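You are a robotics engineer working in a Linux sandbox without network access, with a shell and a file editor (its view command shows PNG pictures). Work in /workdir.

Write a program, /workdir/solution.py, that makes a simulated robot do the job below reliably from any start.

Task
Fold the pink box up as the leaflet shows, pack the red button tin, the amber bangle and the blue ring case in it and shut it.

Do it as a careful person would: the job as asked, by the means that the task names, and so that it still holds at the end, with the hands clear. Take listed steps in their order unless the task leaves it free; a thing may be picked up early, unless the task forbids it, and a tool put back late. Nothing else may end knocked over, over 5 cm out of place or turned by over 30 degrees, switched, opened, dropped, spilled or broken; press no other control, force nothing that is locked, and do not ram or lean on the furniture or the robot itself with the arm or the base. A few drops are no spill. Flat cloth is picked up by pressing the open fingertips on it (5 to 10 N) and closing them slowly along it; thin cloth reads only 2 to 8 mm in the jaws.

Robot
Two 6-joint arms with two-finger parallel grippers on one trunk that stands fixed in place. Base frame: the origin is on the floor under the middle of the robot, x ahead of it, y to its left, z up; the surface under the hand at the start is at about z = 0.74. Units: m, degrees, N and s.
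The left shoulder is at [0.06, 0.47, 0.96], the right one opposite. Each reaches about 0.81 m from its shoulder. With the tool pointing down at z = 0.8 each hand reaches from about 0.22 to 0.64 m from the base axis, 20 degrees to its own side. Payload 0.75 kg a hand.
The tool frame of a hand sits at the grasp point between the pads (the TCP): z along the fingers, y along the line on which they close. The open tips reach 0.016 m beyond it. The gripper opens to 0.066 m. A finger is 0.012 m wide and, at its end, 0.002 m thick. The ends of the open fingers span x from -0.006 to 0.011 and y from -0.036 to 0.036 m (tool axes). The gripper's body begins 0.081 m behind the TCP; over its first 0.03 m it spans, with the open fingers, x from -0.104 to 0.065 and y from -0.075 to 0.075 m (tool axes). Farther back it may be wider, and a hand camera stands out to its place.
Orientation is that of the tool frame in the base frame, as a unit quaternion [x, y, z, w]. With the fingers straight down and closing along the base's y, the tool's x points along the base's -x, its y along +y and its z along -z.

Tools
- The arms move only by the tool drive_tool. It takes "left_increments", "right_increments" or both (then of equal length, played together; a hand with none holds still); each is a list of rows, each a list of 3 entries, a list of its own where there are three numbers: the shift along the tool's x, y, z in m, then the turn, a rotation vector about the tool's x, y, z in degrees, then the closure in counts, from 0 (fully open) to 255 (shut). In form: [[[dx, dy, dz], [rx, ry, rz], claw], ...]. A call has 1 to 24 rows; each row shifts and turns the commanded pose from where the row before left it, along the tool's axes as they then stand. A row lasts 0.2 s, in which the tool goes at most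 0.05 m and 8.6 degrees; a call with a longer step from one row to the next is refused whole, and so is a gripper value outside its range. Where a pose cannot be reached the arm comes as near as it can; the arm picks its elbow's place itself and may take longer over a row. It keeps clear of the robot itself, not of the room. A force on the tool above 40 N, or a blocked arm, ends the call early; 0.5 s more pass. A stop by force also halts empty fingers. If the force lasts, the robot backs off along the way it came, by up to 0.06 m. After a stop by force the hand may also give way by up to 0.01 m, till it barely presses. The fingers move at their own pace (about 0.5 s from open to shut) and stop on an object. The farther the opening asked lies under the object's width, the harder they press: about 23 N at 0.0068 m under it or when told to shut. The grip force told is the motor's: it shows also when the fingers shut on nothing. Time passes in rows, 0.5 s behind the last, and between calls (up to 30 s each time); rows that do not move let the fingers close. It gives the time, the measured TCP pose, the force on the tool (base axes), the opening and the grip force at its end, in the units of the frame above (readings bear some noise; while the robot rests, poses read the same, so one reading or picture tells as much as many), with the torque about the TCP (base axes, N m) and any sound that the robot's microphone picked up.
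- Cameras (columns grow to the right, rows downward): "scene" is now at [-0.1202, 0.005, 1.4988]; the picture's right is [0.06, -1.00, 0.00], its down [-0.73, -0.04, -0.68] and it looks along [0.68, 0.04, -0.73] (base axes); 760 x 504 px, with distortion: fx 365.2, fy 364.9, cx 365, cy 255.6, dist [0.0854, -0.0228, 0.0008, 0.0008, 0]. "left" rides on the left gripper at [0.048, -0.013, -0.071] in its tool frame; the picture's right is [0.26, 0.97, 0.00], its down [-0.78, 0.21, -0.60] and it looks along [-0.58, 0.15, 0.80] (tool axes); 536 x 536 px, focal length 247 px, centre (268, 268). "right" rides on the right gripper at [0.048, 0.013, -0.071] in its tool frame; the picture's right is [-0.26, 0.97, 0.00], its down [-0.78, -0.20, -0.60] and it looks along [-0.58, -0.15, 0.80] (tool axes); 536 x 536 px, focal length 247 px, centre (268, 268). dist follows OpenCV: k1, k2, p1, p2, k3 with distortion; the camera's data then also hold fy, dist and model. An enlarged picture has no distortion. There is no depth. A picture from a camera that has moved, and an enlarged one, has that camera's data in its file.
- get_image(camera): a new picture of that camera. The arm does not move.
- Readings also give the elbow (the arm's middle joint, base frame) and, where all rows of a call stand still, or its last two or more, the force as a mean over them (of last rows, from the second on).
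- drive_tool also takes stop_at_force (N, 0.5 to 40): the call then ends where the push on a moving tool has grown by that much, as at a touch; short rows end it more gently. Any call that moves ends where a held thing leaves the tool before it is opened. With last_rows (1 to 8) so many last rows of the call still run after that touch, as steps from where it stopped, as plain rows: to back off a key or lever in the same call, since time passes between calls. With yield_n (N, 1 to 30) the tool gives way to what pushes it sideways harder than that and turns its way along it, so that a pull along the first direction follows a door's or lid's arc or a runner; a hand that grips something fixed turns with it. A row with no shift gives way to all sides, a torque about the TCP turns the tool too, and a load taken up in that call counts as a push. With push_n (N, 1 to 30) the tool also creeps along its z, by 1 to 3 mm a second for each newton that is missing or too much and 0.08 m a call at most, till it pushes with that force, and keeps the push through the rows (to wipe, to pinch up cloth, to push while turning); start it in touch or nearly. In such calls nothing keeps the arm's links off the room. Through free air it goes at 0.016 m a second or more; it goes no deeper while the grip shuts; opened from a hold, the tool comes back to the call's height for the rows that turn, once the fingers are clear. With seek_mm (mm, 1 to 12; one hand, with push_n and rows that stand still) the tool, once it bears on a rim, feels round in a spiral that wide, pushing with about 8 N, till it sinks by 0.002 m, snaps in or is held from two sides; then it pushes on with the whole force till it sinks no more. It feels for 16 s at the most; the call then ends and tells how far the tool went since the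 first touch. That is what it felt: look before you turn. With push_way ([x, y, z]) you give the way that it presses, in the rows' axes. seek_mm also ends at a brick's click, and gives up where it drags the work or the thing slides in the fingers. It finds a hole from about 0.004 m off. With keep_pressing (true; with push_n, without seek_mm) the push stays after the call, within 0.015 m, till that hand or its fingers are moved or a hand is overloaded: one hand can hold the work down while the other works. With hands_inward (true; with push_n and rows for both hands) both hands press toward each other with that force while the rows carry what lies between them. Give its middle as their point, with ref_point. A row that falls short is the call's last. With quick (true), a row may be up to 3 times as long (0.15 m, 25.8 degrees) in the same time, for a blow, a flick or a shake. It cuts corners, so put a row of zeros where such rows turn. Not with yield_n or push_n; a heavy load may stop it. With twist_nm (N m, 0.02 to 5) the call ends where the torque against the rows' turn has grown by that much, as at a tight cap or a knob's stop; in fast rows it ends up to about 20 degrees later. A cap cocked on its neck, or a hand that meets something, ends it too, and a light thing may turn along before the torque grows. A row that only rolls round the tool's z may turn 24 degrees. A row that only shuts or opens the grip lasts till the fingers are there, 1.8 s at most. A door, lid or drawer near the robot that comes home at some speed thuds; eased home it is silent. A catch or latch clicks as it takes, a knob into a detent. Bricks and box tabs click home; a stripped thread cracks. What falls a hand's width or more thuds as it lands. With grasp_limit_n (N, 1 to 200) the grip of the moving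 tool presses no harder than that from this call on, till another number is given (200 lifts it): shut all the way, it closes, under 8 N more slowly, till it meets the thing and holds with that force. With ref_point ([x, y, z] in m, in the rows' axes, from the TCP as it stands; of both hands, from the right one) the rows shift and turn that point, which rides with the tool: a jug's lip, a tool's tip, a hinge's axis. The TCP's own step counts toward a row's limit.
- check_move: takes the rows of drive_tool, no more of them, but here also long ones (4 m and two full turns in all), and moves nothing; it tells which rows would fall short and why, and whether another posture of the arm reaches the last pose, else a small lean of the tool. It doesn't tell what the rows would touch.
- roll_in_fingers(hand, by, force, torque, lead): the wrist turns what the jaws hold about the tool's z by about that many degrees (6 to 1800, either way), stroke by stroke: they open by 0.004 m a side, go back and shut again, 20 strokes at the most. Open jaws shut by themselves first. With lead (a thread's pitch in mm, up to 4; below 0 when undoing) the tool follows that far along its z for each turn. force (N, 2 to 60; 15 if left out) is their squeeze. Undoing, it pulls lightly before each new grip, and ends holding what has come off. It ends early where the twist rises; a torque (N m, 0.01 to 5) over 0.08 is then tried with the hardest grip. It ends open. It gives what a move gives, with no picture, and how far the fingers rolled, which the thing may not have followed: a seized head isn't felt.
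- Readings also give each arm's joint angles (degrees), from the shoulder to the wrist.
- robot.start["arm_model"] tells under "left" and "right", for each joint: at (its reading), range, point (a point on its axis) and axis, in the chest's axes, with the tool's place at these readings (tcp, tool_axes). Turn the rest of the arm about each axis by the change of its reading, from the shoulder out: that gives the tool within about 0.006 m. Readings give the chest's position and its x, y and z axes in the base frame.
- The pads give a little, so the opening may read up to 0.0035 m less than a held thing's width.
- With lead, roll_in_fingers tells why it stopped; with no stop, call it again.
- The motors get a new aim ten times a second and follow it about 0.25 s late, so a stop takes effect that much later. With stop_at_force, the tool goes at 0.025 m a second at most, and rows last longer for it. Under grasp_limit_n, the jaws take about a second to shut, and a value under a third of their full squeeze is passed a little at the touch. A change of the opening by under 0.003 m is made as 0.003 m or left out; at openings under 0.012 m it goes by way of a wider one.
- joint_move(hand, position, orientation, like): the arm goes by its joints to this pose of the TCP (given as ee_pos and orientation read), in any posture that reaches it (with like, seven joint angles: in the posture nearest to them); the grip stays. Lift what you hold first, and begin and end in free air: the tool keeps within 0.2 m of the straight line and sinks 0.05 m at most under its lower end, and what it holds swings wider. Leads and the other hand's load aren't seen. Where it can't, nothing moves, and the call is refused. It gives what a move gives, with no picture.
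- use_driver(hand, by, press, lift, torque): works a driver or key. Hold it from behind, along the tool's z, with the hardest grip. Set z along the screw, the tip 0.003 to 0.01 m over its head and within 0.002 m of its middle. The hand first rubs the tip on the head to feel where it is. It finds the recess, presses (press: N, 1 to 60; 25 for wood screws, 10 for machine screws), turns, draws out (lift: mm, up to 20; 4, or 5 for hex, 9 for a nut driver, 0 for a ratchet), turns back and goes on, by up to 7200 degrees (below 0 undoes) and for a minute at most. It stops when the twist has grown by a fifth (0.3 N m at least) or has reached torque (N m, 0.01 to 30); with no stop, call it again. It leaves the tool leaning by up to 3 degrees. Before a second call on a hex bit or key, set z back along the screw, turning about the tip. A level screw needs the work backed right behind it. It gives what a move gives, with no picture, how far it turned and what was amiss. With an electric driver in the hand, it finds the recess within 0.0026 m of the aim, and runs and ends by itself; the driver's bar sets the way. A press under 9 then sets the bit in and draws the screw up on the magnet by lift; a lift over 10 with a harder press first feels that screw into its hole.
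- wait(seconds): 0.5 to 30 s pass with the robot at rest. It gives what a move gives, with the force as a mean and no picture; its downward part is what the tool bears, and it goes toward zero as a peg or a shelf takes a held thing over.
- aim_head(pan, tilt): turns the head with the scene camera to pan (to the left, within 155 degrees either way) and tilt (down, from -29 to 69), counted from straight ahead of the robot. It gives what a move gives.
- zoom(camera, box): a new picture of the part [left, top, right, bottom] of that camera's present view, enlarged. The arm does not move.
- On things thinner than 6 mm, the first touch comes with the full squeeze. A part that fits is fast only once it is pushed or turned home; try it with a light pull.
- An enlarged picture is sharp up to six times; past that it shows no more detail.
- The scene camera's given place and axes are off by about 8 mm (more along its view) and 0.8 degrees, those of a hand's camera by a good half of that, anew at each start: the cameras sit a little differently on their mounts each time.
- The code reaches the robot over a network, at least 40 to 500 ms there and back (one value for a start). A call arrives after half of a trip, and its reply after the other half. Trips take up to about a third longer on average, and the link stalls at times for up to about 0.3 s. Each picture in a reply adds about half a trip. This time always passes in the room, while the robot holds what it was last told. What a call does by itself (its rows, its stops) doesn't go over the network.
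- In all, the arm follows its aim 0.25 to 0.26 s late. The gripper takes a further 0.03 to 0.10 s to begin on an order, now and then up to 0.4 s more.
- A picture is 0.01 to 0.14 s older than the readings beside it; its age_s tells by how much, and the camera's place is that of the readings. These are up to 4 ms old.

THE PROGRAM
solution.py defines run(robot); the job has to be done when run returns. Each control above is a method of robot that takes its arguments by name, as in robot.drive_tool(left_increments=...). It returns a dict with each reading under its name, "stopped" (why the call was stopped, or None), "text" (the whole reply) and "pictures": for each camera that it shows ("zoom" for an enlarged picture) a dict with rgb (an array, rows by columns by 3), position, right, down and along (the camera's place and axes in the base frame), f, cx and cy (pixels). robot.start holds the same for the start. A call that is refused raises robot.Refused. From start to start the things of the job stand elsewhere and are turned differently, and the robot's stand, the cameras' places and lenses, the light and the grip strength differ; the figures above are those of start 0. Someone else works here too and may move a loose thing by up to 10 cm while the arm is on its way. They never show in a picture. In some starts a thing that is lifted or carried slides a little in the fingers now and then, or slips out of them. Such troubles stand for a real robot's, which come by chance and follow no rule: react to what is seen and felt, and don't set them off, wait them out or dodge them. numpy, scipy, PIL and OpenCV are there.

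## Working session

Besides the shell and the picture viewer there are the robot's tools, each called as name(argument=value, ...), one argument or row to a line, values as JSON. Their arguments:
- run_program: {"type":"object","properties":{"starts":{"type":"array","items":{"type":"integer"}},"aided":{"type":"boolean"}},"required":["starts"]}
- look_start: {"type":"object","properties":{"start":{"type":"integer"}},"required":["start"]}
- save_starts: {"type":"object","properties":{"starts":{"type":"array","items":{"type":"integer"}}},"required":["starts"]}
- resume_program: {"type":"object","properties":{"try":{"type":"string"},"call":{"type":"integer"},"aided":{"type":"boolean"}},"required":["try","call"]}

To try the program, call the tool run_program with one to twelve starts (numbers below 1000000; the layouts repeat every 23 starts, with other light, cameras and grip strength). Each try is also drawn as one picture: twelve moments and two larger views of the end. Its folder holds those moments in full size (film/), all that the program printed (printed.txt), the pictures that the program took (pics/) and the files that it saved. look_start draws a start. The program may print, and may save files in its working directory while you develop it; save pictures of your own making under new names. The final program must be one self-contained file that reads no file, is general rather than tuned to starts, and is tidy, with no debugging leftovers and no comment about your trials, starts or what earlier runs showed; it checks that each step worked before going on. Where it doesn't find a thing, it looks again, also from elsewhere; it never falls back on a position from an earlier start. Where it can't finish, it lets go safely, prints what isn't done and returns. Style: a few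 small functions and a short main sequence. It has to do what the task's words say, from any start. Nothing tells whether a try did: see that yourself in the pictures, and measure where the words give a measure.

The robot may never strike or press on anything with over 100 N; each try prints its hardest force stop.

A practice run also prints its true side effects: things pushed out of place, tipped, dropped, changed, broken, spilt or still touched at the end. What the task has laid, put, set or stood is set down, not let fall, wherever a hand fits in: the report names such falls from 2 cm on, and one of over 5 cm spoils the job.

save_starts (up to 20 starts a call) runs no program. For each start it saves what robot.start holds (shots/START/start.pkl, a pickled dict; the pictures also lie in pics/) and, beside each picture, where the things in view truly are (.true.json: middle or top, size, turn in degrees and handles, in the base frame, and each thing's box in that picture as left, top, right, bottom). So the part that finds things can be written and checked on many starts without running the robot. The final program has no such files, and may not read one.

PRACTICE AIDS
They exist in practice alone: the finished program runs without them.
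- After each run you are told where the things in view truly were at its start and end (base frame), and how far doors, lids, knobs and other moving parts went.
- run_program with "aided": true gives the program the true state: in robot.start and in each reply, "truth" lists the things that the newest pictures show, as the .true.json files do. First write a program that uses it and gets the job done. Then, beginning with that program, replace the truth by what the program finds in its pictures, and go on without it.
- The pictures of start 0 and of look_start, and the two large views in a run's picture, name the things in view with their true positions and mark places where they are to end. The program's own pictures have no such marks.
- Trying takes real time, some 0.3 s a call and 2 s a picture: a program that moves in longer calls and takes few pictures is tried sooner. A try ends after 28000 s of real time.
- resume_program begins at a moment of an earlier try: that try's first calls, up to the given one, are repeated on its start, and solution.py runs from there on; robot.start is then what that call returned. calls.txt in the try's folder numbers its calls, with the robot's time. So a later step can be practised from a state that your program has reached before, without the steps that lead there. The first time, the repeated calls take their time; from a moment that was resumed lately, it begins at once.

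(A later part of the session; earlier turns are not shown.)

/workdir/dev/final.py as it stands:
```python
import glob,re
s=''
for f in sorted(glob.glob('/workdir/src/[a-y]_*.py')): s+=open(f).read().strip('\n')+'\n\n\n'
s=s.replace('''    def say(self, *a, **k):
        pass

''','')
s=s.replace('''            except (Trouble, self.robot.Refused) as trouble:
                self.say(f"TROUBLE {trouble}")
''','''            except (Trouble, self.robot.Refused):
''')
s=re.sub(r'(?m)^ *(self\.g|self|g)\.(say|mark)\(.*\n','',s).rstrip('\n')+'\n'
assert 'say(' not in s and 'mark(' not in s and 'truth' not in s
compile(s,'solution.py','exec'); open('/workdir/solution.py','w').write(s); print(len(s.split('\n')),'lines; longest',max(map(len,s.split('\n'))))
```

View /workdir/pics/leaf.png

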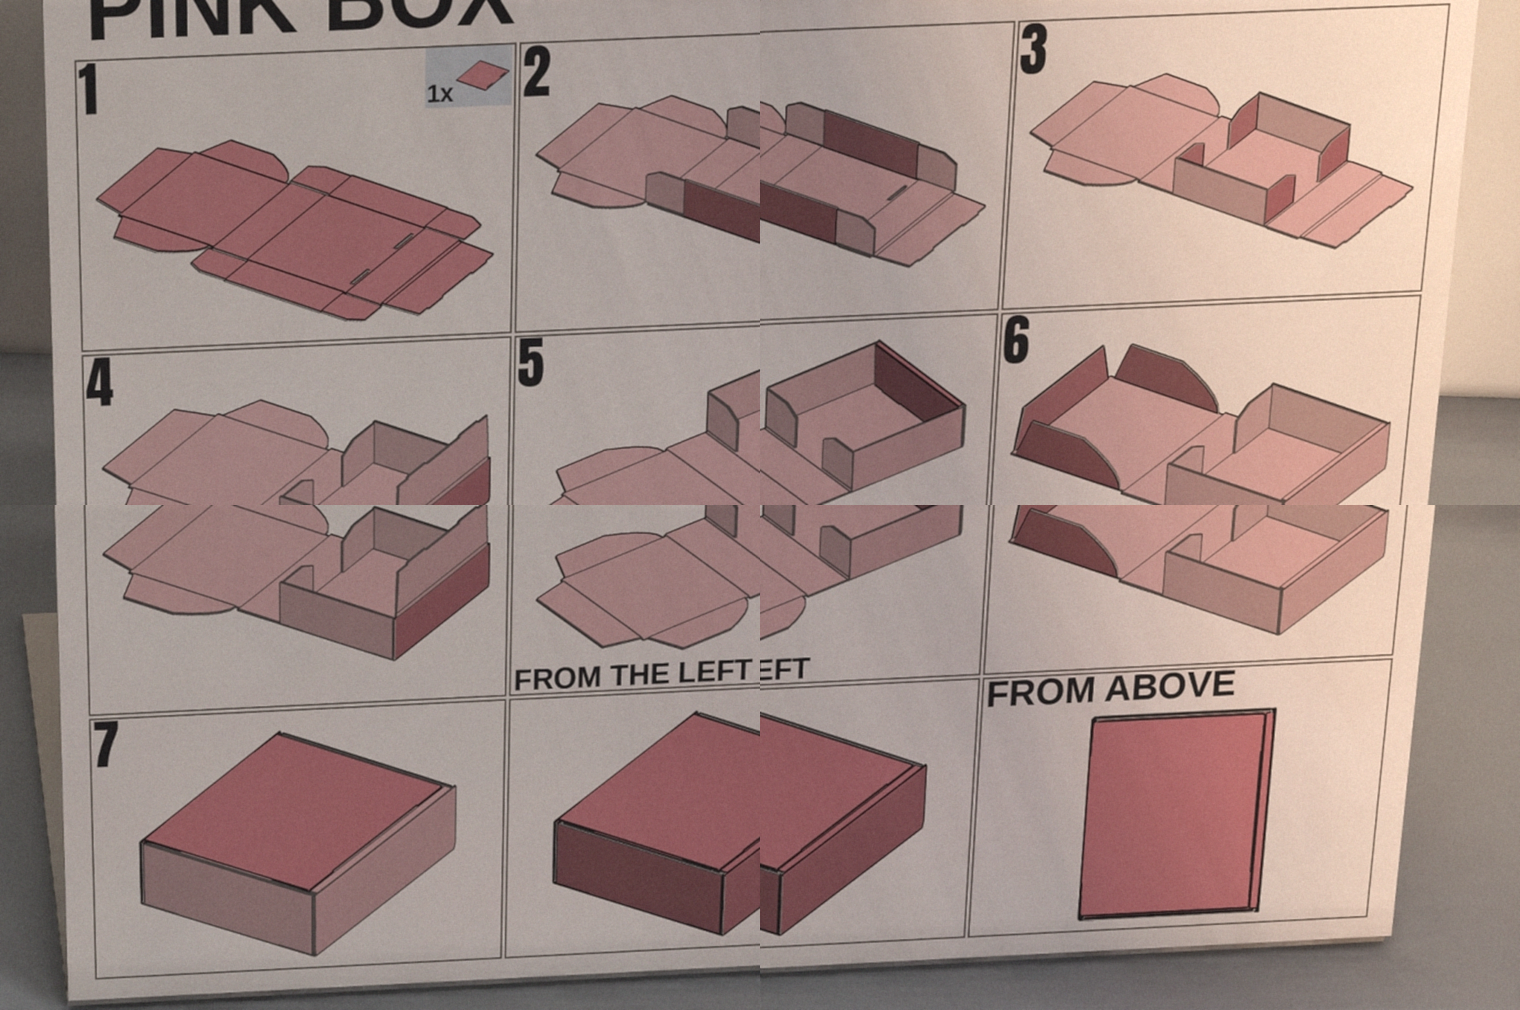

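```bash
cd /workdir && python3 dev/final.py && cp solution.py dev/old/final_b.py && (python3 -m pyflakes solution.py 2>&1 | head); grep -n -e 'open(' -e pickle -e 'print(' -e 'import ' solution.py; python3 - <<'E'
import ast,re
s=open('/workdir/solution.py').read(); t=ast.parse(s)
names=[n.name for n in ast.walk(t) if isinstance(n,(ast.FunctionDef,ast.ClassDef))]+[x.id for n in t.body if isinstance(n,ast.Assign) for tt in n.targets for x in ast.walk(tt) if isinstance(x,ast.Name)]
print('unused:',[n for n in set(names) if len(re.findall(r'\b'+n+r'\b',s))<2])
print(sorted([(n.end_lineno-n.lineno+1,n.name) for n in ast.walk(t) if isinstance(n,ast.FunctionDef)])[-6:])
E
ls runs | sed 's/.*start//' | sort -n | uniq | tr '\n' ' '
```

```text
1683 lines; longest 120
python3.13: No module named pyflakes
2:from contextlib import suppress
3:from copy import deepcopy
4:from itertools import cycle, product
5:from typing import NamedTuple
7:import cv2
8:import numpy as np
9:from scipy.optimize import least_squares
10:from scipy.spatial import cKDTree
11:from scipy.spatial.transform import Rotation
1681:        print(f"Stopped because {trouble}. Not done: {', '.join(name for name, _ in left)}.")
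unused: ['run']
[(23, 'slide'), (26, 'blank'), (26, 'survey'), (28, 'roll_front'), (29, 'card_edges'), (31, 'tuck_flap')]
0 1 2 3 4 5 6 7 8 9 10 11 12 13 14 15 16 17 23 24 25 26 27 28 29 30 31 32 33 34 35 36 37 38 39 40 46 47 48 49 50 51 52 53 54 55 56 57 58 62 69 70 74 76 92 93 94 95 96 97 98 99 100 101 
```

run_program(
  starts=[103,104,105,106,107,108,109,18,19,20,21,22],
  aided=false,
)

```text
start 103: the program ran to its end; ended at 1932 s after 843 calls; force stops 0; side effects: none; picture: runs/119_start103/film.png
truly, at the start (base frame, m): pink box middle [0.398, -0.001, 0.741], turned 151.0 degrees; red button tin middle [0.265, 0.164, 0.749], turned 130.0 degrees; pink box inside top [0.397, -0.003, 0.742], turned 151.0 degrees; amber bangle middle [0.626, 0.319, 0.749], turned -151.0 degrees; blue ring case middle [0.347, 0.337, 0.752], turned 179.0 degrees; pink box right back ear middle [0.25, -0.034, 0.741], turned to 0.0 degrees (shut 90.0, open 0.0); pink box right side middle [0.3, 0.054, 0.741], turned to -0.0 degrees (shut 90.0, open 0.0); pink box back wall middle [0.348, -0.09, 0.741], turned to -0.0 degrees (shut 90.0, open 0.0); pink box right lid wing middle [0.209, -0.127, 0.741], turned to 0.0 degrees (shut 90.0, open 0.0); pink box lid middle [0.3, -0.175, 0.741], turned to -0.0 degrees (shut 90.0, open 0.0); pink box right front ear middle [0.35, 0.143, 0.741], turned to -0.0 degrees (shut 90.0, open 0.0); pink box front wall middle [0.448, 0.087, 0.741], turned to -0.0 degrees (shut 90.0, open 0.0); pink box left back ear middle [0.446, -0.145, 0.741], turned to 0.0 degrees (shut 90.0, open 0.0); pink box left side middle [0.496, -0.057, 0.741], turned to -0.0 degrees (shut 90.0, open 0.0); pink box wall top middle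 [0.462, 0.113, 0.741], turned to -0.0 degrees (shut 90.0, open 0.0); pink box left lid wing middle [0.387, -0.228, 0.741], turned to 0.0 degrees (shut 90.0, open 0.0)
truly, at the end (base frame, m): pink box middle [0.354, -0.039, 0.741], turned 179.0 degrees; blue ring case middle [0.397, -0.022, 0.755], turned 178.0 degrees; small folded orange t-shirt middle [0.39, 0.535, 0.771], turned -89.0 degrees; small folded blue t-shirt middle [0.393, 0.54, 0.75], turned -91.0 degrees; pink box wall top middle [0.355, 0.034, 0.794], turned to 86.5 degrees (shut 90.0, open 0.0); pink box right front ear middle [0.298, 0.035, 0.768], turned to 89.6 degrees (shut 90.0, open 0.0); pink box front wall middle [0.356, 0.037, 0.768], turned to 89.5 degrees (shut 90.0, open 0.0); pink box right back ear middle [0.294, -0.11, 0.768], turned to 89.5 degrees (shut 90.0, open 0.0); pink box inner wall middle [0.355, 0.031, 0.768], turned to 92.7 degrees (shut 90.0, open 0.0); pink box lid flap middle [0.355, 0.027, 0.772], turned to 87.7 degrees (shut 90.0, open 0.0); pink box back wall middle [0.352, -0.115, 0.768], turned to 87.6 degrees (shut 90.0, open 0.0)
truly, parts that move: pink box right back ear turns from 90 (shut) to 0 (open) degrees: 0 at the start, -38.8 to 149.9 on the way, 89.5 at the end; pink box right side turns from 90 (shut) to 0 (open) degrees: -0 at the start, -0 to 150.7 on the way, 89.6 at the end; pink box back wall turns from 90 (shut) to 0 (open) degrees: -0 at the start, -0.7 to 90.5 on the way, 87.6 at the end; pink box right lid wing turns from 90 (shut) to 0 (open) degrees: 0 at the start, 0 to 151.2 on the way, 90.3 at the end; pink box lid turns from 90 (shut) to 0 (open) degrees: -0 at the start, -0.5 to 92.1 on the way, 92.1 at the end; pink box right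 front ear turns from 90 (shut) to 0 (open) degrees: -0 at the start, -38.8 to 150.2 on the way, 89.6 at the end; pink box front wall turns from 90 (shut) to 0 (open) degrees: -0 at the start, -1.6 to 90.5 on the way, 89.5 at the end; pink box left back ear turns from 90 (shut) to 0 (open) degrees: 0 at the start, -25.5 to 150.4 on the way, 89.5 at the end

start 104: the program ran to its end; ended at 2193 s after 937 calls; force stops 0; side effects: none; picture: runs/119_start104/film.png
truly, at the start (base frame, m): pink box middle [0.359, -0.215, 0.741], turned 161.0 degrees; red button tin middle [0.544, 0.006, 0.749], turned 41.0 degrees; pink box inside top [0.359, -0.217, 0.742], turned 161.0 degrees; amber bangle middle [0.341, 0.12, 0.749], turned -77.0 degrees; blue ring case middle [0.456, 0.04, 0.752], turned -95.0 degrees; pink box left side middle [0.466, -0.251, 0.741], turned to -0.0 degrees (shut 90.0, open 0.0); pink box back wall middle [0.327, -0.312, 0.741], turned to -0.0 degrees (shut 90.0, open 0.0); pink box left back ear middle [0.433, -0.347, 0.741], turned to 0.0 degrees (shut 90.0, open 0.0); pink box front wall middle [0.392, -0.119, 0.741], turned to -0.0 degrees (shut 90.0, open 0.0); pink box left front ear middle [0.498, -0.154, 0.741], turned to -0.0 degrees (shut 90.0, open 0.0); pink box right side middle [0.252, -0.179, 0.741], turned to -0.0 degrees (shut 90.0, open 0.0); pink box wall top middle [0.401, -0.091, 0.741], turned to -0.0 degrees (shut 90.0, open 0.0); pink box right back ear middle [0.22, -0.276, 0.741], turned to 0.0 degrees (shut 90.0, open 0.0); pink box lid middle [0.296, -0.404, 0.741], turned to -0.0 degrees (shut 90.0, open 0.0); pink box left lid wing middle [0.392, -0.44, 0.741], turned to 0.0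 degrees (shut 90.0, open 0.0); pink box inner wall middle [0.41, -0.064, 0.741], turned to -0.0 degrees (shut 90.0, open 0.0)
truly, at the end (base frame, m): pink box middle [0.363, -0.032, 0.741], turned 179.0 degrees; blue ring case middle [0.401, -0.012, 0.755], turned 178.0 degrees; small folded orange t-shirt middle [0.39, 0.335, 0.771], turned -89.0 degrees; small folded blue t-shirt middle [0.393, 0.34, 0.75], turned -91.0 degrees; pink box wall top middle [0.365, 0.041, 0.794], turned to 90.5 degrees (shut 90.0, open 0.0); pink box right front ear middle [0.308, 0.042, 0.768], turned to 89.6 degrees (shut 90.0, open 0.0); pink box front wall middle [0.365, 0.044, 0.768], turned to 89.5 degrees (shut 90.0, open 0.0); pink box right back ear middle [0.303, -0.104, 0.768], turned to 89.5 degrees (shut 90.0, open 0.0); pink box inner wall middle [0.365, 0.038, 0.768], turned to 88.7 degrees (shut 90.0, open 0.0); pink box lid flap middle [0.365, 0.034, 0.773], turned to 87.8 degrees (shut 90.0, open 0.0); pink box back wall middle [0.361, -0.109, 0.768], turned to 87.6 degrees (shut 90.0, open 0.0)
truly, parts that move: pink box left side turns from 90 (shut) to 0 (open) degrees: -0 at the start, -0 to 141.8 on the way, 89.3 at the end; pink box back wall turns from 90 (shut) to 0 (open) degrees: -0 at the start, -1.1 to 90.5 on the way, 87.6 at the end; pink box left back ear turns from 90 (shut) to 0 (open) degrees: 0 at the start, -12.2 to 149.7 on the way, 89.5 at the end; pink box front wall turns from 90 (shut) to 0 (open) degrees: -0 at the start, -3.3 to 90.9 on the way, 89.5 at the end; pink box left front ear turns from 90 (shut) to 0 (open) degrees: -0 at the start, -12.2 to 150.3 on the way, 89.6 at the end; pink box right side turns from 90 (shut)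 to 0 (open) degrees: -0 at the start, -0 to 144.8 on the way, 89.5 at the end; pink box wall top turns from 90 (shut) to 0 (open) degrees: -0 at the start, -0.2 to 99.7 on the way, 90.5 at the end; pink box right back ear turns from 90 (shut) to 0 (open) degrees: 0 at the start, -18.7 to 149.9 on the way, 89.5 at the end

start 105: the program ran to its end; ended at 2331 s after 942 calls; force stops 0; side effects: none; picture: runs/119_start105/film.png
truly, at the start (base frame, m): pink box middle [0.322, -0.185, 0.741], turned -177.0 degrees; red button tin middle [0.472, 0.143, 0.749], turned 7.0 degrees; pink box inside top [0.322, -0.186, 0.742], turned -177.0 degrees; amber bangle middle [0.301, 0.114, 0.749], turned -168.0 degrees; blue ring case middle [0.535, -0.043, 0.752], turned -177.0 degrees; pink box inner wall middle [0.313, -0.025, 0.741], turned to -0.0 degrees (shut 90.0, open 0.0); pink box wall top middle [0.314, -0.054, 0.741], turned to -0.0 degrees (shut 90.0, open 0.0); pink box left side middle [0.434, -0.178, 0.741], turned to -0.0 degrees (shut 90.0, open 0.0); pink box back wall middle [0.328, -0.286, 0.741], turned to -0.0 degrees (shut 90.0, open 0.0); pink box left back ear middle [0.44, -0.279, 0.741], turned to 0.0 degrees (shut 90.0, open 0.0); pink box front wall middle [0.316, -0.083, 0.741], turned to -0.0 degrees (shut 90.0, open 0.0); pink box left front ear middle [0.428, -0.076, 0.741], turned to -0.0 degrees (shut 90.0, open 0.0); small folded orange t-shirt middle [0.39, 0.335, 0.771], turned -89.0 degrees; pink box right side middle [0.21, -0.191, 0.741], turned to -0.0 degrees (shut 90.0, open 0.0); pink box right back ear middle [0.216, -0.292, 0.741], turned to 0.0 degrees (shut 90.0, open 0.0); pink box lid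 middle [0.334, -0.384, 0.741], turned to 0.0 degrees (shut 90.0, open 0.0)
truly, at the end (base frame, m): pink box middle [0.358, -0.035, 0.741], turned -180.0 degrees; blue ring case middle [0.402, -0.013, 0.755], turned -180.0 degrees; small folded orange t-shirt middle [0.39, 0.335, 0.771], turned -89.0 degrees; small folded blue t-shirt middle [0.393, 0.339, 0.75], turned -91.0 degrees; pink box wall top middle [0.357, 0.038, 0.794], turned to 88.7 degrees (shut 90.0, open 0.0); pink box right front ear middle [0.3, 0.037, 0.768], turned to 89.6 degrees (shut 90.0, open 0.0); pink box right back ear middle [0.3, -0.109, 0.768], turned to 89.5 degrees (shut 90.0, open 0.0); pink box front wall middle [0.357, 0.04, 0.768], turned to 89.5 degrees (shut 90.0, open 0.0); pink box back wall middle [0.358, -0.112, 0.768], turned to 87.9 degrees (shut 90.0, open 0.0); pink box inner wall middle [0.358, 0.034, 0.768], turned to 90.5 degrees (shut 90.0, open 0.0); pink box lid flap middle [0.358, 0.03, 0.772], turned to 87.7 degrees (shut 90.0, open 0.0)
truly, parts that move: pink box inner wall turns from 90 (shut) to 0 (open) degrees: -0 at the start, -0 to 105.3 on the way, 90.5 at the end; pink box wall top turns from 90 (shut) to 0 (open) degrees: -0 at the start, -0.1 to 98.8 on the way, 88.7 at the end; pink box left side turns from 90 (shut) to 0 (open) degrees: -0 at the start, -0 to 148.2 on the way, 89.2 at the end; pink box back wall turns from 90 (shut) to 0 (open) degrees: -0 at the start, -0.6 to 90.5 on the way, 87.9 at the end; pink box left back ear turns from 90 (shut) to 0 (open) degrees: 0 at the start, -27.9 to 151 on the way, 89.5 at the end; pink box front wall turns from 90 (shut) to 0 (open) degrees: -0 at the start, -1.3 to 90.7 on the way, 89.5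 at the end; pink box left front ear turns from 90 (shut) to 0 (open) degrees: -0 at the start, -27.9 to 148.1 on the way, 89.6 at the end; pink box right side turns from 90 (shut) to 0 (open) degrees: -0 at the start, -0 to 136.9 on the way, 89.4 at the end

start 106: the program ran to its end; ended at 2003 s after 870 calls; force stops 0; side effects: none; picture: runs/119_start106/film.png
truly, at the start (base frame, m): pink box middle [0.382, -0.146, 0.741], turned -161.0 degrees; red button tin middle [0.494, 0.078, 0.749], turned -101.0 degrees; pink box inside top [0.383, -0.148, 0.742], turned -161.0 degrees; amber bangle middle [0.23, 0.209, 0.749], turned -133.0 degrees; blue ring case middle [0.387, 0.107, 0.752], turned -29.0 degrees; pink box back wall middle [0.415, -0.243, 0.741], turned to -0.0 degrees (shut 90.0, open 0.0); pink box right side middle [0.276, -0.182, 0.741], turned to -0.0 degrees (shut 90.0, open 0.0); pink box front wall middle [0.349, -0.05, 0.741], turned to -0.0 degrees (shut 90.0, open 0.0); pink box left side middle [0.489, -0.11, 0.741], turned to -0.0 degrees (shut 90.0, open 0.0); pink box right back ear middle [0.308, -0.278, 0.741], turned to 0.0 degrees (shut 90.0, open 0.0); pink box left back ear middle [0.521, -0.206, 0.741], turned to 0.0 degrees (shut 90.0, open 0.0); pink box wall top middle [0.34, -0.022, 0.741], turned to -0.0 degrees (shut 90.0, open 0.0); pink box right front ear middle [0.243, -0.086, 0.741], turned to -0.0 degrees (shut 90.0, open 0.0); pink box inner wall middle [0.331, 0.005, 0.741], turned to -0.0 degrees (shut 90.0, open 0.0); pink box left front ear middle [0.456, -0.013, 0.741], turned to -0.0 degrees (shut 90.0, open 0.0); pink box lid middle [0.446, -0.335, 0.741], turned to 0.0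 degrees (shut 90.0, open 0.0)
truly, at the end (base frame, m): pink box middle [0.356, -0.037, 0.741], turned 179.0 degrees; blue ring case middle [0.402, -0.017, 0.755], turned -1.0 degrees; small folded orange t-shirt middle [0.34, 0.385, 0.771], turned -89.0 degrees; small folded blue t-shirt middle [0.343, 0.389, 0.75], turned -91.0 degrees; pink box wall top middle [0.358, 0.036, 0.794], turned to 85.9 degrees (shut 90.0, open 0.0); pink box right front ear middle [0.301, 0.037, 0.768], turned to 89.6 degrees (shut 90.0, open 0.0); pink box right back ear middle [0.296, -0.109, 0.768], turned to 89.6 degrees (shut 90.0, open 0.0); pink box back wall middle [0.354, -0.113, 0.768], turned to 90.0 degrees (shut 90.0, open 0.0); pink box front wall middle [0.358, 0.039, 0.768], turned to 89.5 degrees (shut 90.0, open 0.0); pink box inner wall middle [0.358, 0.032, 0.768], turned to 93.2 degrees (shut 90.0, open 0.0); pink box lid flap middle [0.358, 0.03, 0.772], turned to 90.2 degrees (shut 90.0, open 0.0)
truly, parts that move: pink box back wall turns from 90 (shut) to 0 (open) degrees: -0 at the start, -1 to 90.5 on the way, 90 at the end; pink box right side turns from 90 (shut) to 0 (open) degrees: -0 at the start, -0 to 144.5 on the way, 89.4 at the end; pink box front wall turns from 90 (shut) to 0 (open) degrees: -0 at the start, -2.4 to 90.5 on the way, 89.5 at the end; pink box left side turns from 90 (shut) to 0 (open) degrees: -0 at the start, -0 to 145.7 on the way, 89.2 at the end; pink box right back ear turns from 90 (shut) to 0 (open) degrees: 0 at the start, -17.4 to 150 on the way, 89.6 at the end; pink box left back ear turns from 90 (shut) to 0 (open) degrees: 0 at the start, -22.9 to 150.3 on the way, 89.6 at the end; pink box wall top turns from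 90 (shut) to 0 (open) degrees: -0 at the start, -0.2 to 98.6 on the way, 85.9 at the end; pink box right front ear turns from 90 (shut) to 0 (open) degrees: -0 at the start, -17.5 to 150 on the way, 89.6 at the end

start 107: the program ran to its end; ended at 2158 s after 881 calls; force stops 0; side effects: none; picture: runs/119_start107/film.png
truly, at the start (base frame, m): pink box middle [0.38, -0.132, 0.741], turned 167.0 degrees; red button tin middle [0.595, 0.032, 0.749], turned 124.0 degrees; pink box inside top [0.379, -0.133, 0.742], turned 167.0 degrees; amber bangle middle [0.411, 0.147, 0.749], turned -36.0 degrees; blue ring case middle [0.504, 0.115, 0.752], turned -79.0 degrees; pink box right side middle [0.27, -0.106, 0.741], turned to -0.0 degrees (shut 90.0, open 0.0); pink box back wall middle [0.356, -0.231, 0.741], turned to -0.0 degrees (shut 90.0, open 0.0); pink box right back ear middle [0.247, -0.205, 0.741], turned to 0.0 degrees (shut 90.0, open 0.0); pink box inner wall middle [0.416, 0.023, 0.741], turned to -0.0 degrees (shut 90.0, open 0.0); small folded orange t-shirt middle [0.39, 0.335, 0.771], turned -89.0 degrees; pink box right front ear middle [0.294, -0.007, 0.741], turned to -0.0 degrees (shut 90.0, open 0.0); pink box front wall middle [0.403, -0.033, 0.741], turned to -0.0 degrees (shut 90.0, open 0.0); pink box wall top middle [0.41, -0.004, 0.741], turned to -0.0 degrees (shut 90.0, open 0.0); pink box left side middle [0.489, -0.158, 0.741], turned to -0.0 degrees (shut 90.0, open 0.0); small folded blue t-shirt middle [0.393, 0.339, 0.75], turned -91.0 degrees; pink box left back ear middle [0.466, -0.257, 0.741], turned to 0.0 degrees (shut 90.0, open 0.0)
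truly, at the end (base frame, m): pink box middle [0.367, -0.038, 0.741], turned 178.0 degrees; red button tin middle [0.331, -0.021, 0.752], turned 124.0 degrees; pink box inside top [0.367, -0.04, 0.742], turned 178.0 degrees; amber bangle middle [0.373, -0.073, 0.751], turned -43.0 degrees; blue ring case middle [0.408, -0.019, 0.755], turned 89.0 degrees; small folded orange t-shirt middle [0.39, 0.335, 0.771], turned -89.0 degrees; small folded blue t-shirt middle [0.393, 0.339, 0.75], turned -91.0 degrees; pink box wall top middle [0.369, 0.035, 0.794], turned to 83.5 degrees (shut 90.0, open 0.0); pink box right front ear middle [0.312, 0.037, 0.768], turned to 89.6 degrees (shut 90.0, open 0.0); pink box front wall middle [0.369, 0.038, 0.768], turned to 89.5 degrees (shut 90.0, open 0.0); pink box right back ear middle [0.306, -0.109, 0.768], turned to 89.5 degrees (shut 90.0, open 0.0); pink box inner wall middle [0.369, 0.032, 0.769], turned to 95.7 degrees (shut 90.0, open 0.0); pink box lid flap middle [0.369, 0.028, 0.771], turned to 87.5 degrees (shut 90.0, open 0.0); pink box back wall middle [0.364, -0.115, 0.768], turned to 87.9 degrees (shut 90.0, open 0.0); pink box left back ear middle [0.422, -0.113, 0.768], turned to 89.5 degrees (shut 90.0, open 0.0)
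truly, parts that move: pink box right side turns from 90 (shut) to 0 (open) degrees: -0 at the start, -0 to 137.2 on the way, 89.3 at the end; pink box back wall turns from 90 (shut) to 0 (open) degrees: -0 at the start, -1.1 to 90.5 on the way, 87.9 at the end; pink box right back ear turns from 90 (shut) to 0 (open) degrees: 0 at the start, -3.1 to 150 on the way, 89.5 at the end; pink box inner wall turns from 90 (shut) to 0 (open) degrees: -0 at the start, -0 to 107.4 on the way, 95.7 at the end; pink box right front ear turns from 90 (shut) to 0 (open) degrees: -0 at the start, -3.2 to 150.1 on the way, 89.6 at the end; pink box front wall turns from 90 (shut) to 0 (open) degrees: -0 at the start, -3.1 to 90.6 on the way, 89.5 at the end; pink box wall top turns from 90 (shut) to 0 (open) degrees: -0 at the start, -0.2 to 98.9 on the way, 83.5 at the end; pink box left side turns from 90 (shut) to 0 (open) degrees: -0 at the start, -0 to 148 on the way, 89.5 at the end

start 108: the program ran to its end; ended at 1932 s after 856 calls; force stops 0; side effects: none; picture: runs/119_start108/film.png
truly, at the start (base frame, m): pink box middle [0.357, -0.002, 0.741], turned -144.0 degrees; red button tin middle [0.497, 0.362, 0.749], turned 167.0 degrees; pink box inside top [0.358, -0.003, 0.742], turned -144.0 degrees; amber bangle middle [0.545, 0.172, 0.749], turned 48.0 degrees; blue ring case middle [0.279, 0.245, 0.752], turned -180.0 degrees; pink box right side middle [0.266, -0.068, 0.741], turned to -0.0 degrees (shut 90.0, open 0.0); small folded orange t-shirt middle [0.39, 0.535, 0.771], turned -89.0 degrees; pink box right front ear middle [0.206, 0.015, 0.741], turned to -0.0 degrees (shut 90.0, open 0.0); pink box front wall middle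 [0.297, 0.081, 0.741], turned to -0.0 degrees (shut 90.0, open 0.0); pink box right back ear middle [0.326, -0.15, 0.741], turned to 0.0 degrees (shut 90.0, open 0.0); pink box wall top middle [0.28, 0.105, 0.741], turned to -0.0 degrees (shut 90.0, open 0.0); small folded blue t-shirt middle [0.393, 0.539, 0.75], turned -91.0 degrees; pink box back wall middle [0.417, -0.084, 0.741], turned to -0.0 degrees (shut 90.0, open 0.0); pink box inner wall middle [0.263, 0.128, 0.741], turned to -0.0 degrees (shut 90.0, open 0.0); pink box left side middle [0.448, 0.065, 0.741], turned to -0.0 degrees (shut 90.0, open 0.0); pink box left front ear middle [0.388, 0.147, 0.741], turned to -0.0 degrees (shut 90.0, open 0.0)
truly, at the end (base frame, m): pink box middle [0.355, -0.034, 0.741], turned 177.0 degrees; blue ring case middle [0.402, -0.016, 0.755], turned 178.0 degrees; small folded orange t-shirt middle [0.39, 0.535, 0.771], turned -89.0 degrees; small folded blue t-shirt middle [0.393, 0.539, 0.75], turned -91.0 degrees; pink box wall top middle [0.358, 0.039, 0.794], turned to 90.6 degrees (shut 90.0, open 0.0); pink box right front ear middle [0.301, 0.041, 0.768], turned to 89.6 degrees (shut 90.0, open 0.0); pink box front wall middle [0.358, 0.041, 0.768], turned to 89.5 degrees (shut 90.0, open 0.0); pink box right back ear middle [0.293, -0.104, 0.768], turned to 89.5 degrees (shut 90.0, open 0.0); pink box lid flap middle [0.358, 0.031, 0.775], turned to 88.5 degrees (shut 90.0, open 0.0); pink box back wall middle [0.351, -0.111, 0.768], turned to 87.6 degrees (shut 90.0, open 0.0); pink box inner wall middle [0.358, 0.035, 0.768], turned to 88.6 degrees (shut 90.0, open 0.0)
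truly, parts that move: pink box right side turns from 90 (shut) to 0 (open) degrees: -0 at the start, -0 to 146.4 on the way, 89.7 at the end; pink box right front ear turns from 90 (shut) to 0 (open) degrees: -0 at the start, -24.5 to 150.4 on the way, 89.6 at the end; pink box front wall turns from 90 (shut) to 0 (open) degrees: -0 at the start, -3.3 to 90.6 on the way, 89.5 at the end; pink box right back ear turns from 90 (shut) to 0 (open) degrees: 0 at the start, -24.4 to 149.9 on the way, 89.5 at the end; pink box wall top turns from 90 (shut) to 0 (open) degrees: -0 at the start, -0.1 to 99.3 on the way, 90.6 at the end; pink box back wall turns from 90 (shut) to 0 (open) degrees: -0 at the start, -0.8 to 90.5 on the way, 87.6 at the end; pink box inner wall turns from 90 (shut) to 0 (open) degrees: -0 at the start, -0 to 107.4 on the way, 88.6 at the end; pink box left side turns from 90 (shut) to 0 (open) degrees: -0 at the start, -0 to 147.4 on the way, 89.6 at the end

start 109: the program ran to its end; ended at 1916 s after 815 calls; force stops 0; side effects: none; picture: runs/119_start109/film.png
truly, at the start (base frame, m): pink box middle [0.4, -0.121, 0.741], turned 176.0 degrees; red button tin middle [0.338, 0.163, 0.749], turned 22.0 degrees; pink box inside top [0.4, -0.123, 0.742], turned 176.0 degrees; amber bangle middle [0.605, 0.168, 0.749], turned -179.0 degrees; blue ring case middle [0.49, 0.206, 0.752], turned -151.0 degrees; pink box right side middle [0.288, -0.114, 0.741], turned to -0.0 degrees (shut 90.0, open 0.0); pink box right front ear middle [0.295, -0.012, 0.741], turned to -0.0 degrees (shut 90.0, open 0.0); pink box front wall middle [0.407, -0.02, 0.741], turned to -0.0 degrees (shut 90.0, open 0.0); pink box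 wall top middle [0.409, 0.009, 0.741], turned to -0.0 degrees (shut 90.0, open 0.0); pink box right back ear middle [0.282, -0.215, 0.741], turned to 0.0 degrees (shut 90.0, open 0.0); pink box inner wall middle [0.411, 0.038, 0.741], turned to -0.0 degrees (shut 90.0, open 0.0); pink box back wall middle [0.394, -0.223, 0.741], turned to -0.0 degrees (shut 90.0, open 0.0); pink box left side middle [0.513, -0.129, 0.741], turned to -0.0 degrees (shut 90.0, open 0.0); pink box left front ear middle [0.52, -0.027, 0.741], turned to -0.0 degrees (shut 90.0, open 0.0); pink box left back ear middle [0.506, -0.23, 0.741], turned to 0.0 degrees (shut 90.0, open 0.0); pink box right lid wing middle [0.285, -0.317, 0.741], turned to 0.0 degrees (shut 90.0, open 0.0)
truly, at the end (base frame, m): pink box middle [0.359, -0.038, 0.741], turned 179.0 degrees; blue ring case middle [0.402, -0.02, 0.755], turned 179.0 degrees; small folded orange t-shirt middle [0.39, 0.435, 0.771], turned -89.0 degrees; small folded blue t-shirt middle [0.393, 0.439, 0.75], turned -91.0 degrees; pink box wall top middle [0.361, 0.035, 0.794], turned to 85.1 degrees (shut 90.0, open 0.0); pink box right front ear middle [0.304, 0.036, 0.768], turned to 89.6 degrees (shut 90.0, open 0.0); pink box right back ear middle [0.3, -0.11, 0.768], turned to 89.5 degrees (shut 90.0, open 0.0); pink box front wall middle [0.361, 0.038, 0.768], turned to 89.5 degrees (shut 90.0, open 0.0); pink box back wall middle [0.358, -0.115, 0.768], turned to 87.7 degrees (shut 90.0, open 0.0); pink box inner wall middle [0.361, 0.032, 0.768], turned to 94.1 degrees (shut 90.0, open 0.0); pink box lid flap middle [0.361, 0.028, 0.772], turned to 87.4 degrees (shut 90.0, open 0.0)
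truly, parts that move: pink box right side turns from 90 (shut) to 0 (open) degrees: -0 at the start, -0 to 137.7 on the way, 89.3 at the end; pink box right front ear turns from 90 (shut) to 0 (open) degrees: -0 at the start, -6.3 to 148.8 on the way, 89.6 at the end; pink box front wall turns from 90 (shut) to 0 (open) degrees: -0 at the start, -3.6 to 90.7 on the way, 89.5 at the end; pink box wall top turns from 90 (shut) to 0 (open) degrees: -0 at the start, -0.2 to 100.3 on the way, 85.1 at the end; pink box right back ear turns from 90 (shut) to 0 (open) degrees: 0 at the start, -6.2 to 149.4 on the way, 89.5 at the end; pink box inner wall turns from 90 (shut) to 0 (open) degrees: -0 at the start, -0 to 108.7 on the way, 94.1 at the end; pink box back wall turns from 90 (shut) to 0 (open) degrees: -0 at the start, -1.4 to 90.5 on the way, 87.7 at the end; pink box left side turns from 90 (shut) to 0 (open) degrees: -0 at the start, -0 to 144.9 on the way, 89.3 at the end

start 18: the program ran to its end; ended at 1990 s after 826 calls; force stops 0; side effects: none; picture: runs/119_start18/film.png
truly, at the start (base frame, m): pink box middle [0.379, -0.102, 0.741], turned -174.0 degrees; red button tin middle [0.546, 0.096, 0.749], turned -124.0 degrees; pink box inside top [0.379, -0.104, 0.742], turned -174.0 degrees; amber bangle middle [0.531, 0.215, 0.749], turned -164.0 degrees; blue ring case middle [0.372, 0.152, 0.752], turned 125.0 degrees; pink box back wall middle [0.389, -0.204, 0.741], turned to -0.0 degrees (shut 90.0, open 0.0); pink box inner wall middle [0.363, 0.057, 0.741], turned to -0.0 degrees (shut 90.0, open 0.0); pink box right back ear middle [0.277, -0.214, 0.741], turned to 0.0 degrees (shut 90.0, open 0.0); pink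 box left back ear middle [0.501, -0.192, 0.741], turned to 0.0 degrees (shut 90.0, open 0.0); pink box right side middle [0.267, -0.114, 0.741], turned to -0.0 degrees (shut 90.0, open 0.0); pink box lid middle [0.399, -0.301, 0.741], turned to 0.0 degrees (shut 90.0, open 0.0); pink box wall top middle [0.366, 0.028, 0.741], turned to -0.0 degrees (shut 90.0, open 0.0); pink box left side middle [0.491, -0.091, 0.741], turned to -0.0 degrees (shut 90.0, open 0.0); pink box front wall middle [0.368, -0.001, 0.741], turned to -0.0 degrees (shut 90.0, open 0.0); pink box right lid wing middle [0.297, -0.314, 0.741], turned to 0.0 degrees (shut 90.0, open 0.0); pink box left lid wing middle [0.501, -0.294, 0.741], turned to 0.0 degrees (shut 90.0, open 0.0)
truly, at the end (base frame, m): pink box middle [0.362, -0.035, 0.741], turned 179.0 degrees; blue ring case middle [0.404, -0.016, 0.755], turned 89.0 degrees; small folded orange t-shirt middle [0.44, 0.385, 0.771], turned -89.0 degrees; small folded blue t-shirt middle [0.443, 0.389, 0.75], turned -91.0 degrees; pink box wall top middle [0.363, 0.038, 0.794], turned to 89.9 degrees (shut 90.0, open 0.0); pink box right front ear middle [0.306, 0.038, 0.767], turned to 89.6 degrees (shut 90.0, open 0.0); pink box front wall middle [0.363, 0.04, 0.768], turned to 89.5 degrees (shut 90.0, open 0.0); pink box inner wall middle [0.363, 0.034, 0.768], turned to 89.3 degrees (shut 90.0, open 0.0); pink box lid flap middle [0.363, 0.03, 0.773], turned to 87.8 degrees (shut 90.0, open 0.0); pink box right back ear middle [0.303, -0.107, 0.767], turned to 89.5 degrees (shut 90.0, open 0.0); pink box back wall middle [0.36, -0.112, 0.768], turned to 87.6 degrees (shut 90.0, open 0.0)
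truly, parts that move: pink box back wall turns from 90 (shut) to 0 (open) degrees: -0 at the start, -1 to 90.5 on the way, 87.6 at the end; pink box inner wall turns from 90 (shut) to 0 (open) degrees: -0 at the start, -0 to 108.7 on the way, 89.3 at the end; pink box right back ear turns from 90 (shut) to 0 (open) degrees: 0 at the start, -10.2 to 149.5 on the way, 89.5 at the end; pink box left back ear turns from 90 (shut) to 0 (open) degrees: 0 at the start, -27.9 to 152.1 on the way, 89.5 at the end; pink box right side turns from 90 (shut) to 0 (open) degrees: -0 at the start, -0 to 138.8 on the way, 90.1 at the end; pink box lid turns from 90 (shut) to 0 (open) degrees: 0 at the start, -0.4 to 91.9 on the way, 91.9 at the end; pink box wall top turns from 90 (shut) to 0 (open) degrees: -0 at the start, -0.2 to 100.4 on the way, 89.9 at the end; pink box left side turns from 90 (shut) to 0 (open) degrees: -0 at the start, -0 to 148.2 on the way, 89.7 at the end

start 19: the program ran to its end; ended at 2454 s after 981 calls; force stops 0; side effects: none; picture: runs/119_start19/film.png
truly, at the start (base frame, m): pink box middle [0.361, -0.114, 0.741], turned 151.0 degrees; red button tin middle [0.598, 0.278, 0.749], turned -150.0 degrees; pink box inside top [0.36, -0.115, 0.742], turned 151.0 degrees; amber bangle middle [0.479, 0.194, 0.749], turned 37.0 degrees; blue ring case middle [0.354, 0.223, 0.752], turned -16.0 degrees; pink box right side middle [0.263, -0.059, 0.741], turned to -0.0 degrees (shut 90.0, open 0.0); pink box front wall middle [0.411, -0.025, 0.741], turned to -0.0 degrees (shut 90.0, open 0.0); pink box back wall middle [0.311, -0.203, 0.741], turned to -0.0 degrees (shut 90.0, open 0.0); pink box right front ear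 middle [0.313, 0.03, 0.741], turned to -0.0 degrees (shut 90.0, open 0.0); pink box wall top middle [0.425, 0.0, 0.741], turned to -0.0 degrees (shut 90.0, open 0.0); pink box right back ear middle [0.213, -0.147, 0.741], turned to 0.0 degrees (shut 90.0, open 0.0); pink box left side middle [0.459, -0.169, 0.741], turned to -0.0 degrees (shut 90.0, open 0.0); pink box inner wall middle [0.439, 0.025, 0.741], turned to -0.0 degrees (shut 90.0, open 0.0); pink box left front ear middle [0.509, -0.08, 0.741], turned to -0.0 degrees (shut 90.0, open 0.0); pink box left back ear middle [0.409, -0.257, 0.741], turned to 0.0 degrees (shut 90.0, open 0.0); small folded orange t-shirt middle [0.39, 0.435, 0.771], turned -89.0 degrees
truly, at the end (base frame, m): pink box middle [0.358, -0.038, 0.741], turned 179.0 degrees; blue ring case middle [0.402, -0.017, 0.755], turned -1.0 degrees; small folded orange t-shirt middle [0.39, 0.435, 0.771], turned -89.0 degrees; small folded blue t-shirt middle [0.393, 0.439, 0.75], turned -91.0 degrees; pink box wall top middle [0.359, 0.035, 0.794], turned to 89.9 degrees (shut 90.0, open 0.0); pink box right front ear middle [0.302, 0.036, 0.768], turned to 89.6 degrees (shut 90.0, open 0.0); pink box front wall middle [0.359, 0.038, 0.768], turned to 89.5 degrees (shut 90.0, open 0.0); pink box right back ear middle [0.299, -0.11, 0.768], turned to 89.5 degrees (shut 90.0, open 0.0); pink box inner wall middle [0.359, 0.031, 0.768], turned to 89.3 degrees (shut 90.0, open 0.0); pink box back wall middle [0.357, -0.115, 0.768], turned to 87.7 degrees (shut 90.0, open 0.0); pink box lid flap middle [0.359, 0.027, 0.769], turned to 86.6 degrees (shut 90.0, open 0.0)
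truly, parts that move: pink box right side turns from 90 (shut) to 0 (open) degrees: -0 at the start, -0 to 139.4 on the way, 89.6 at the end; pink box front wall turns from 90 (shut) to 0 (open) degrees: -0 at the start, -4.2 to 90.5 on the way, 89.5 at the end; pink box back wall turns from 90 (shut) to 0 (open) degrees: -0 at the start, -0.9 to 90.5 on the way, 87.7 at the end; pink box right front ear turns from 90 (shut) to 0 (open) degrees: -0 at the start, -11.5 to 149.6 on the way, 89.6 at the end; pink box wall top turns from 90 (shut) to 0 (open) degrees: -0 at the start, -0.1 to 99.6 on the way, 89.9 at the end; pink box right back ear turns from 90 (shut) to 0 (open) degrees: 0 at the start, -11.5 to 150 on the way, 89.5 at the end; pink box left side turns from 90 (shut) to 0 (open) degrees: -0 at the start, -0 to 148.1 on the way, 89.7 at the end; pink box inner wall turns from 90 (shut) to 0 (open) degrees: -0 at the start, -0 to 107.7 on the way, 89.3 at the end

start 20: the program ran to its end; ended at 1982 s after 891 calls; force stops 0; side effects: none; picture: runs/119_start20/film.png
truly, at the start (base frame, m): pink box middle [0.329, -0.118, 0.741], turned -180.0 degrees; red button tin middle [0.616, 0.151, 0.749], turned -87.0 degrees; pink box inside top [0.329, -0.12, 0.742], turned -180.0 degrees; amber bangle middle [0.479, 0.201, 0.749], turned 45.0 degrees; blue ring case middle [0.381, 0.191, 0.752], turned -147.0 degrees; pink box right side middle [0.217, -0.118, 0.741], turned to -0.0 degrees (shut 90.0, open 0.0); pink box front wall middle [0.329, -0.016, 0.741], turned to -0.0 degrees (shut 90.0, open 0.0); pink box right front ear middle [0.217, -0.016, 0.741], turned to -0.0 degrees (shut 90.0, open 0.0); pink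 box wall top middle [0.329, 0.013, 0.741], turned to -0.0 degrees (shut 90.0, open 0.0); pink box inner wall middle [0.329, 0.042, 0.741], turned to -0.0 degrees (shut 90.0, open 0.0); pink box back wall middle [0.33, -0.22, 0.741], turned to -0.0 degrees (shut 90.0, open 0.0); pink box right back ear middle [0.217, -0.22, 0.741], turned to 0.0 degrees (shut 90.0, open 0.0); pink box left side middle [0.442, -0.118, 0.741], turned to -0.0 degrees (shut 90.0, open 0.0); pink box left front ear middle [0.442, -0.016, 0.741], turned to -0.0 degrees (shut 90.0, open 0.0); small folded orange t-shirt middle [0.39, 0.435, 0.771], turned -89.0 degrees; pink box left back ear middle [0.442, -0.219, 0.741], turned to 0.0 degrees (shut 90.0, open 0.0)
truly, at the end (base frame, m): pink box middle [0.361, -0.03, 0.741], turned -180.0 degrees; blue ring case middle [0.402, -0.009, 0.755], turned -180.0 degrees; small folded orange t-shirt middle [0.39, 0.435, 0.771], turned -89.0 degrees; small folded blue t-shirt middle [0.393, 0.439, 0.75], turned -91.0 degrees; pink box wall top middle [0.361, 0.043, 0.794], turned to 87.6 degrees (shut 90.0, open 0.0); pink box right front ear middle [0.303, 0.042, 0.768], turned to 89.6 degrees (shut 90.0, open 0.0); pink box front wall middle [0.361, 0.046, 0.768], turned to 89.5 degrees (shut 90.0, open 0.0); pink box right back ear middle [0.304, -0.103, 0.768], turned to 89.6 degrees (shut 90.0, open 0.0); pink box lid flap middle [0.361, 0.037, 0.772], turned to 90.4 degrees (shut 90.0, open 0.0); pink box inner wall middle [0.361, 0.04, 0.768], turned to 91.6 degrees (shut 90.0, open 0.0); pink box back wall middle [0.362, -0.106, 0.768], turned to 90.0 degrees (shut 90.0, open 0.0)
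truly, parts that move: pink box right side turns from 90 (shut) to 0 (open) degrees: -0 at the start, -0 to 148.1 on the way, 89.2 at the end; pink box front wall turns from 90 (shut) to 0 (open) degrees: -0 at the start, -0.9 to 90.5 on the way, 89.5 at the end; pink box right front ear turns from 90 (shut) to 0 (open) degrees: -0 at the start, -27.9 to 150.3 on the way, 89.6 at the end; pink box wall top turns from 90 (shut) to 0 (open) degrees: -0 at the start, -0.2 to 98 on the way, 87.6 at the end; pink box inner wall turns from 90 (shut) to 0 (open) degrees: -0 at the start, -0 to 105.5 on the way, 91.6 at the end; pink box back wall turns from 90 (shut) to 0 (open) degrees: -0 at the start, -1.1 to 90.5 on the way, 90 at the end; pink box right back ear turns from 90 (shut) to 0 (open) degrees: 0 at the start, -27.9 to 148.8 on the way, 89.6 at the end; pink box left side turns from 90 (shut) to 0 (open) degrees: -0 at the start, -0 to 142 on the way, 89.2 at the end

start 21: the program ran to its end; ended at 2052 s after 833 calls; force stops 0; side effects: none; picture: runs/119_start21/film.png
truly, at the start (base frame, m): pink box middle [0.367, -0.104, 0.741], turned -165.0 degrees; red button tin middle [0.465, 0.186, 0.749], turned -61.0 degrees; pink box inside top [0.367, -0.105, 0.742], turned -165.0 degrees; amber bangle middle [0.611, 0.176, 0.749], turned 133.0 degrees; blue ring case middle [0.334, 0.195, 0.752], turned -120.0 degrees; pink box right side middle [0.258, -0.133, 0.741], turned to -0.0 degrees (shut 90.0, open 0.0); pink box front wall middle [0.34, -0.005, 0.741], turned to -0.0 degrees (shut 90.0, open 0.0); pink box back wall middle [0.393, -0.202, 0.741], turned to -0.0 degrees (shut 90.0, open 0.0); pink box right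 front ear middle [0.231, -0.035, 0.741], turned to -0.0 degrees (shut 90.0, open 0.0); pink box wall top middle [0.332, 0.023, 0.741], turned to -0.0 degrees (shut 90.0, open 0.0); pink box right back ear middle [0.285, -0.231, 0.741], turned to 0.0 degrees (shut 90.0, open 0.0); pink box left side middle [0.475, -0.074, 0.741], turned to -0.0 degrees (shut 90.0, open 0.0); pink box inner wall middle [0.325, 0.05, 0.741], turned to -0.0 degrees (shut 90.0, open 0.0); pink box left front ear middle [0.448, 0.024, 0.741], turned to -0.0 degrees (shut 90.0, open 0.0); pink box left back ear middle [0.502, -0.172, 0.741], turned to 0.0 degrees (shut 90.0, open 0.0); small folded orange t-shirt middle [0.39, 0.435, 0.771], turned -89.0 degrees
truly, at the end (base frame, m): pink box middle [0.357, -0.037, 0.741], turned 178.0 degrees; red button tin middle [0.321, -0.02, 0.752], turned -62.0 degrees; amber bangle middle [0.36, -0.074, 0.751], turned 131.0 degrees; blue ring case middle [0.402, -0.018, 0.755], turned -94.0 degrees; small folded orange t-shirt middle [0.39, 0.435, 0.771], turned -89.0 degrees; small folded blue t-shirt middle [0.393, 0.44, 0.75], turned -91.0 degrees; pink box wall top middle [0.359, 0.036, 0.794], turned to 82.6 degrees (shut 90.0, open 0.0); pink box right front ear middle [0.302, 0.038, 0.768], turned to 89.6 degrees (shut 90.0, open 0.0); pink box right back ear middle [0.296, -0.108, 0.768], turned to 90.1 degrees (shut 90.0, open 0.0); pink box front wall middle [0.359, 0.039, 0.768], turned to 89.5 degrees (shut 90.0, open 0.0); pink box back wall middle [0.354, -0.113, 0.768], turned to 88.6 degrees (shut 90.0, open 0.0); pink box inner wall middle [0.359, 0.033, 0.769], turned to 96.6 degrees (shut 90.0, open 0.0); pink box lid flap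 middle [0.359, 0.029, 0.77], turned to 87.8 degrees (shut 90.0, open 0.0); pink box left back ear middle [0.412, -0.112, 0.768], turned to 89.5 degrees (shut 90.0, open 0.0)
truly, parts that move: pink box right side turns from 90 (shut) to 0 (open) degrees: -0 at the start, -0 to 136.4 on the way, 89.3 at the end; pink box front wall turns from 90 (shut) to 0 (open) degrees: -0 at the start, -2.9 to 90.5 on the way, 89.5 at the end; pink box back wall turns from 90 (shut) to 0 (open) degrees: -0 at the start, -1.4 to 90.5 on the way, 88.6 at the end; pink box right front ear turns from 90 (shut) to 0 (open) degrees: -0 at the start, -1.7 to 150.3 on the way, 89.6 at the end; pink box wall top turns from 90 (shut) to 0 (open) degrees: -0 at the start, -0.1 to 98.3 on the way, 82.6 at the end; pink box right back ear turns from 90 (shut) to 0 (open) degrees: 0 at the start, -1.6 to 149.4 on the way, 90.1 at the end; pink box left side turns from 90 (shut) to 0 (open) degrees: -0 at the start, -0 to 141.2 on the way, 89.3 at the end; pink box inner wall turns from 90 (shut) to 0 (open) degrees: -0 at the start, -0 to 107.4 on the way, 96.6 at the end

start 22: the program ran to its end; ended at 2257 s after 877 calls; force stops 0; side effects: none; picture: runs/119_start22/film.png
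truly, at the start (base frame, m): pink box middle [0.37, -0.13, 0.741], turned -169.0 degrees; red button tin middle [0.492, 0.112, 0.749], turned -39.0 degrees; pink box inside top [0.37, -0.131, 0.742], turned -169.0 degrees; amber bangle middle [0.272, 0.167, 0.749], turned 129.0 degrees; blue ring case middle [0.583, 0.302, 0.752], turned 8.0 degrees; pink box left side middle [0.481, -0.108, 0.741], turned to -0.0 degrees (shut 90.0, open 0.0); pink box front wall middle [0.351, -0.03, 0.741], turned to -0.0 degrees (shut 90.0, open 0.0); small folded orange t-shirt middle [0.39, 0.385, 0.771], turned -89.0 degrees; pink box back wall middle [0.39, -0.23, 0.741], turned to -0.0 degrees (shut 90.0, open 0.0); pink box left front ear middle [0.461, -0.008, 0.741], turned to -0.0 degrees (shut 90.0, open 0.0); pink box wall top middle [0.345, -0.001, 0.741], turned to -0.0 degrees (shut 90.0, open 0.0); pink box left back ear middle [0.5, -0.208, 0.741], turned to 0.0 degrees (shut 90.0, open 0.0); pink box right side middle [0.26, -0.151, 0.741], turned to -0.0 degrees (shut 90.0, open 0.0); small folded blue t-shirt middle [0.393, 0.389, 0.75], turned -91.0 degrees; pink box inner wall middle [0.339, 0.027, 0.741], turned to -0.0 degrees (shut 90.0, open 0.0); pink box right front ear middle [0.24, -0.051, 0.741], turned to -0.0 degrees (shut 90.0, open 0.0)
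truly, at the end (base frame, m): pink box middle [0.359, -0.03, 0.741], turned 179.0 degrees; blue ring case middle [0.402, -0.012, 0.755], turned -1.0 degrees; small folded orange t-shirt middle [0.39, 0.385, 0.771], turned -89.0 degrees; small folded blue t-shirt middle [0.393, 0.389, 0.75], turned -91.0 degrees; pink box wall top middle [0.36, 0.043, 0.794], turned to 87.1 degrees (shut 90.0, open 0.0); pink box right front ear middle [0.303, 0.044, 0.768], turned to 89.6 degrees (shut 90.0, open 0.0); pink box front wall middle [0.36, 0.046, 0.768], turned to 89.5 degrees (shut 90.0, open 0.0); pink box right back ear middle [0.299, -0.102, 0.768], turned to 89.5 degrees (shut 90.0, open 0.0); pink box inner wall middle [0.36, 0.04, 0.768], turned to 92.1 degrees (shut 90.0, open 0.0); pink box lid flap middle [0.36, 0.036, 0.768], turned to 86.0 degrees (shut 90.0, open 0.0); pink box back wall middle [0.357, -0.106, 0.768], turned to 87.7 degrees (shut 90.0, open 0.0)
truly, parts that move: pink box left side turns from 90 (shut) to 0 (open) degrees: -0 at the start, -0 to 148.3 on the way, 89.8 at the end; pink box front wall turns from 90 (shut) to 0 (open) degrees: -0 at the start, -2.7 to 90.5 on the way, 89.5 at the end; pink box back wall turns from 90 (shut) to 0 (open) degrees: -0 at the start, -1 to 90.5 on the way, 87.7 at the end; pink box left front ear turns from 90 (shut) to 0 (open) degrees: -0 at the start, -28 to 150 on the way, 89.6 at the end; pink box wall top turns from 90 (shut) to 0 (open) degrees: -0 at the start, -0.1 to 98.4 on the way, 87.1 at the end; pink box left back ear turns from 90 (shut) to 0 (open) degrees: 0 at the start, -28 to 150.3 on the way, 89.5 at the end; pink box right side turns from 90 (shut) to 0 (open) degrees: -0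 at the start, -0 to 148.6 on the way, 89.6 at the end; pink box inner wall turns from 90 (shut) to 0 (open) degrees: -0 at the start, -0 to 103.1 on the way, 92.1 at the end
```

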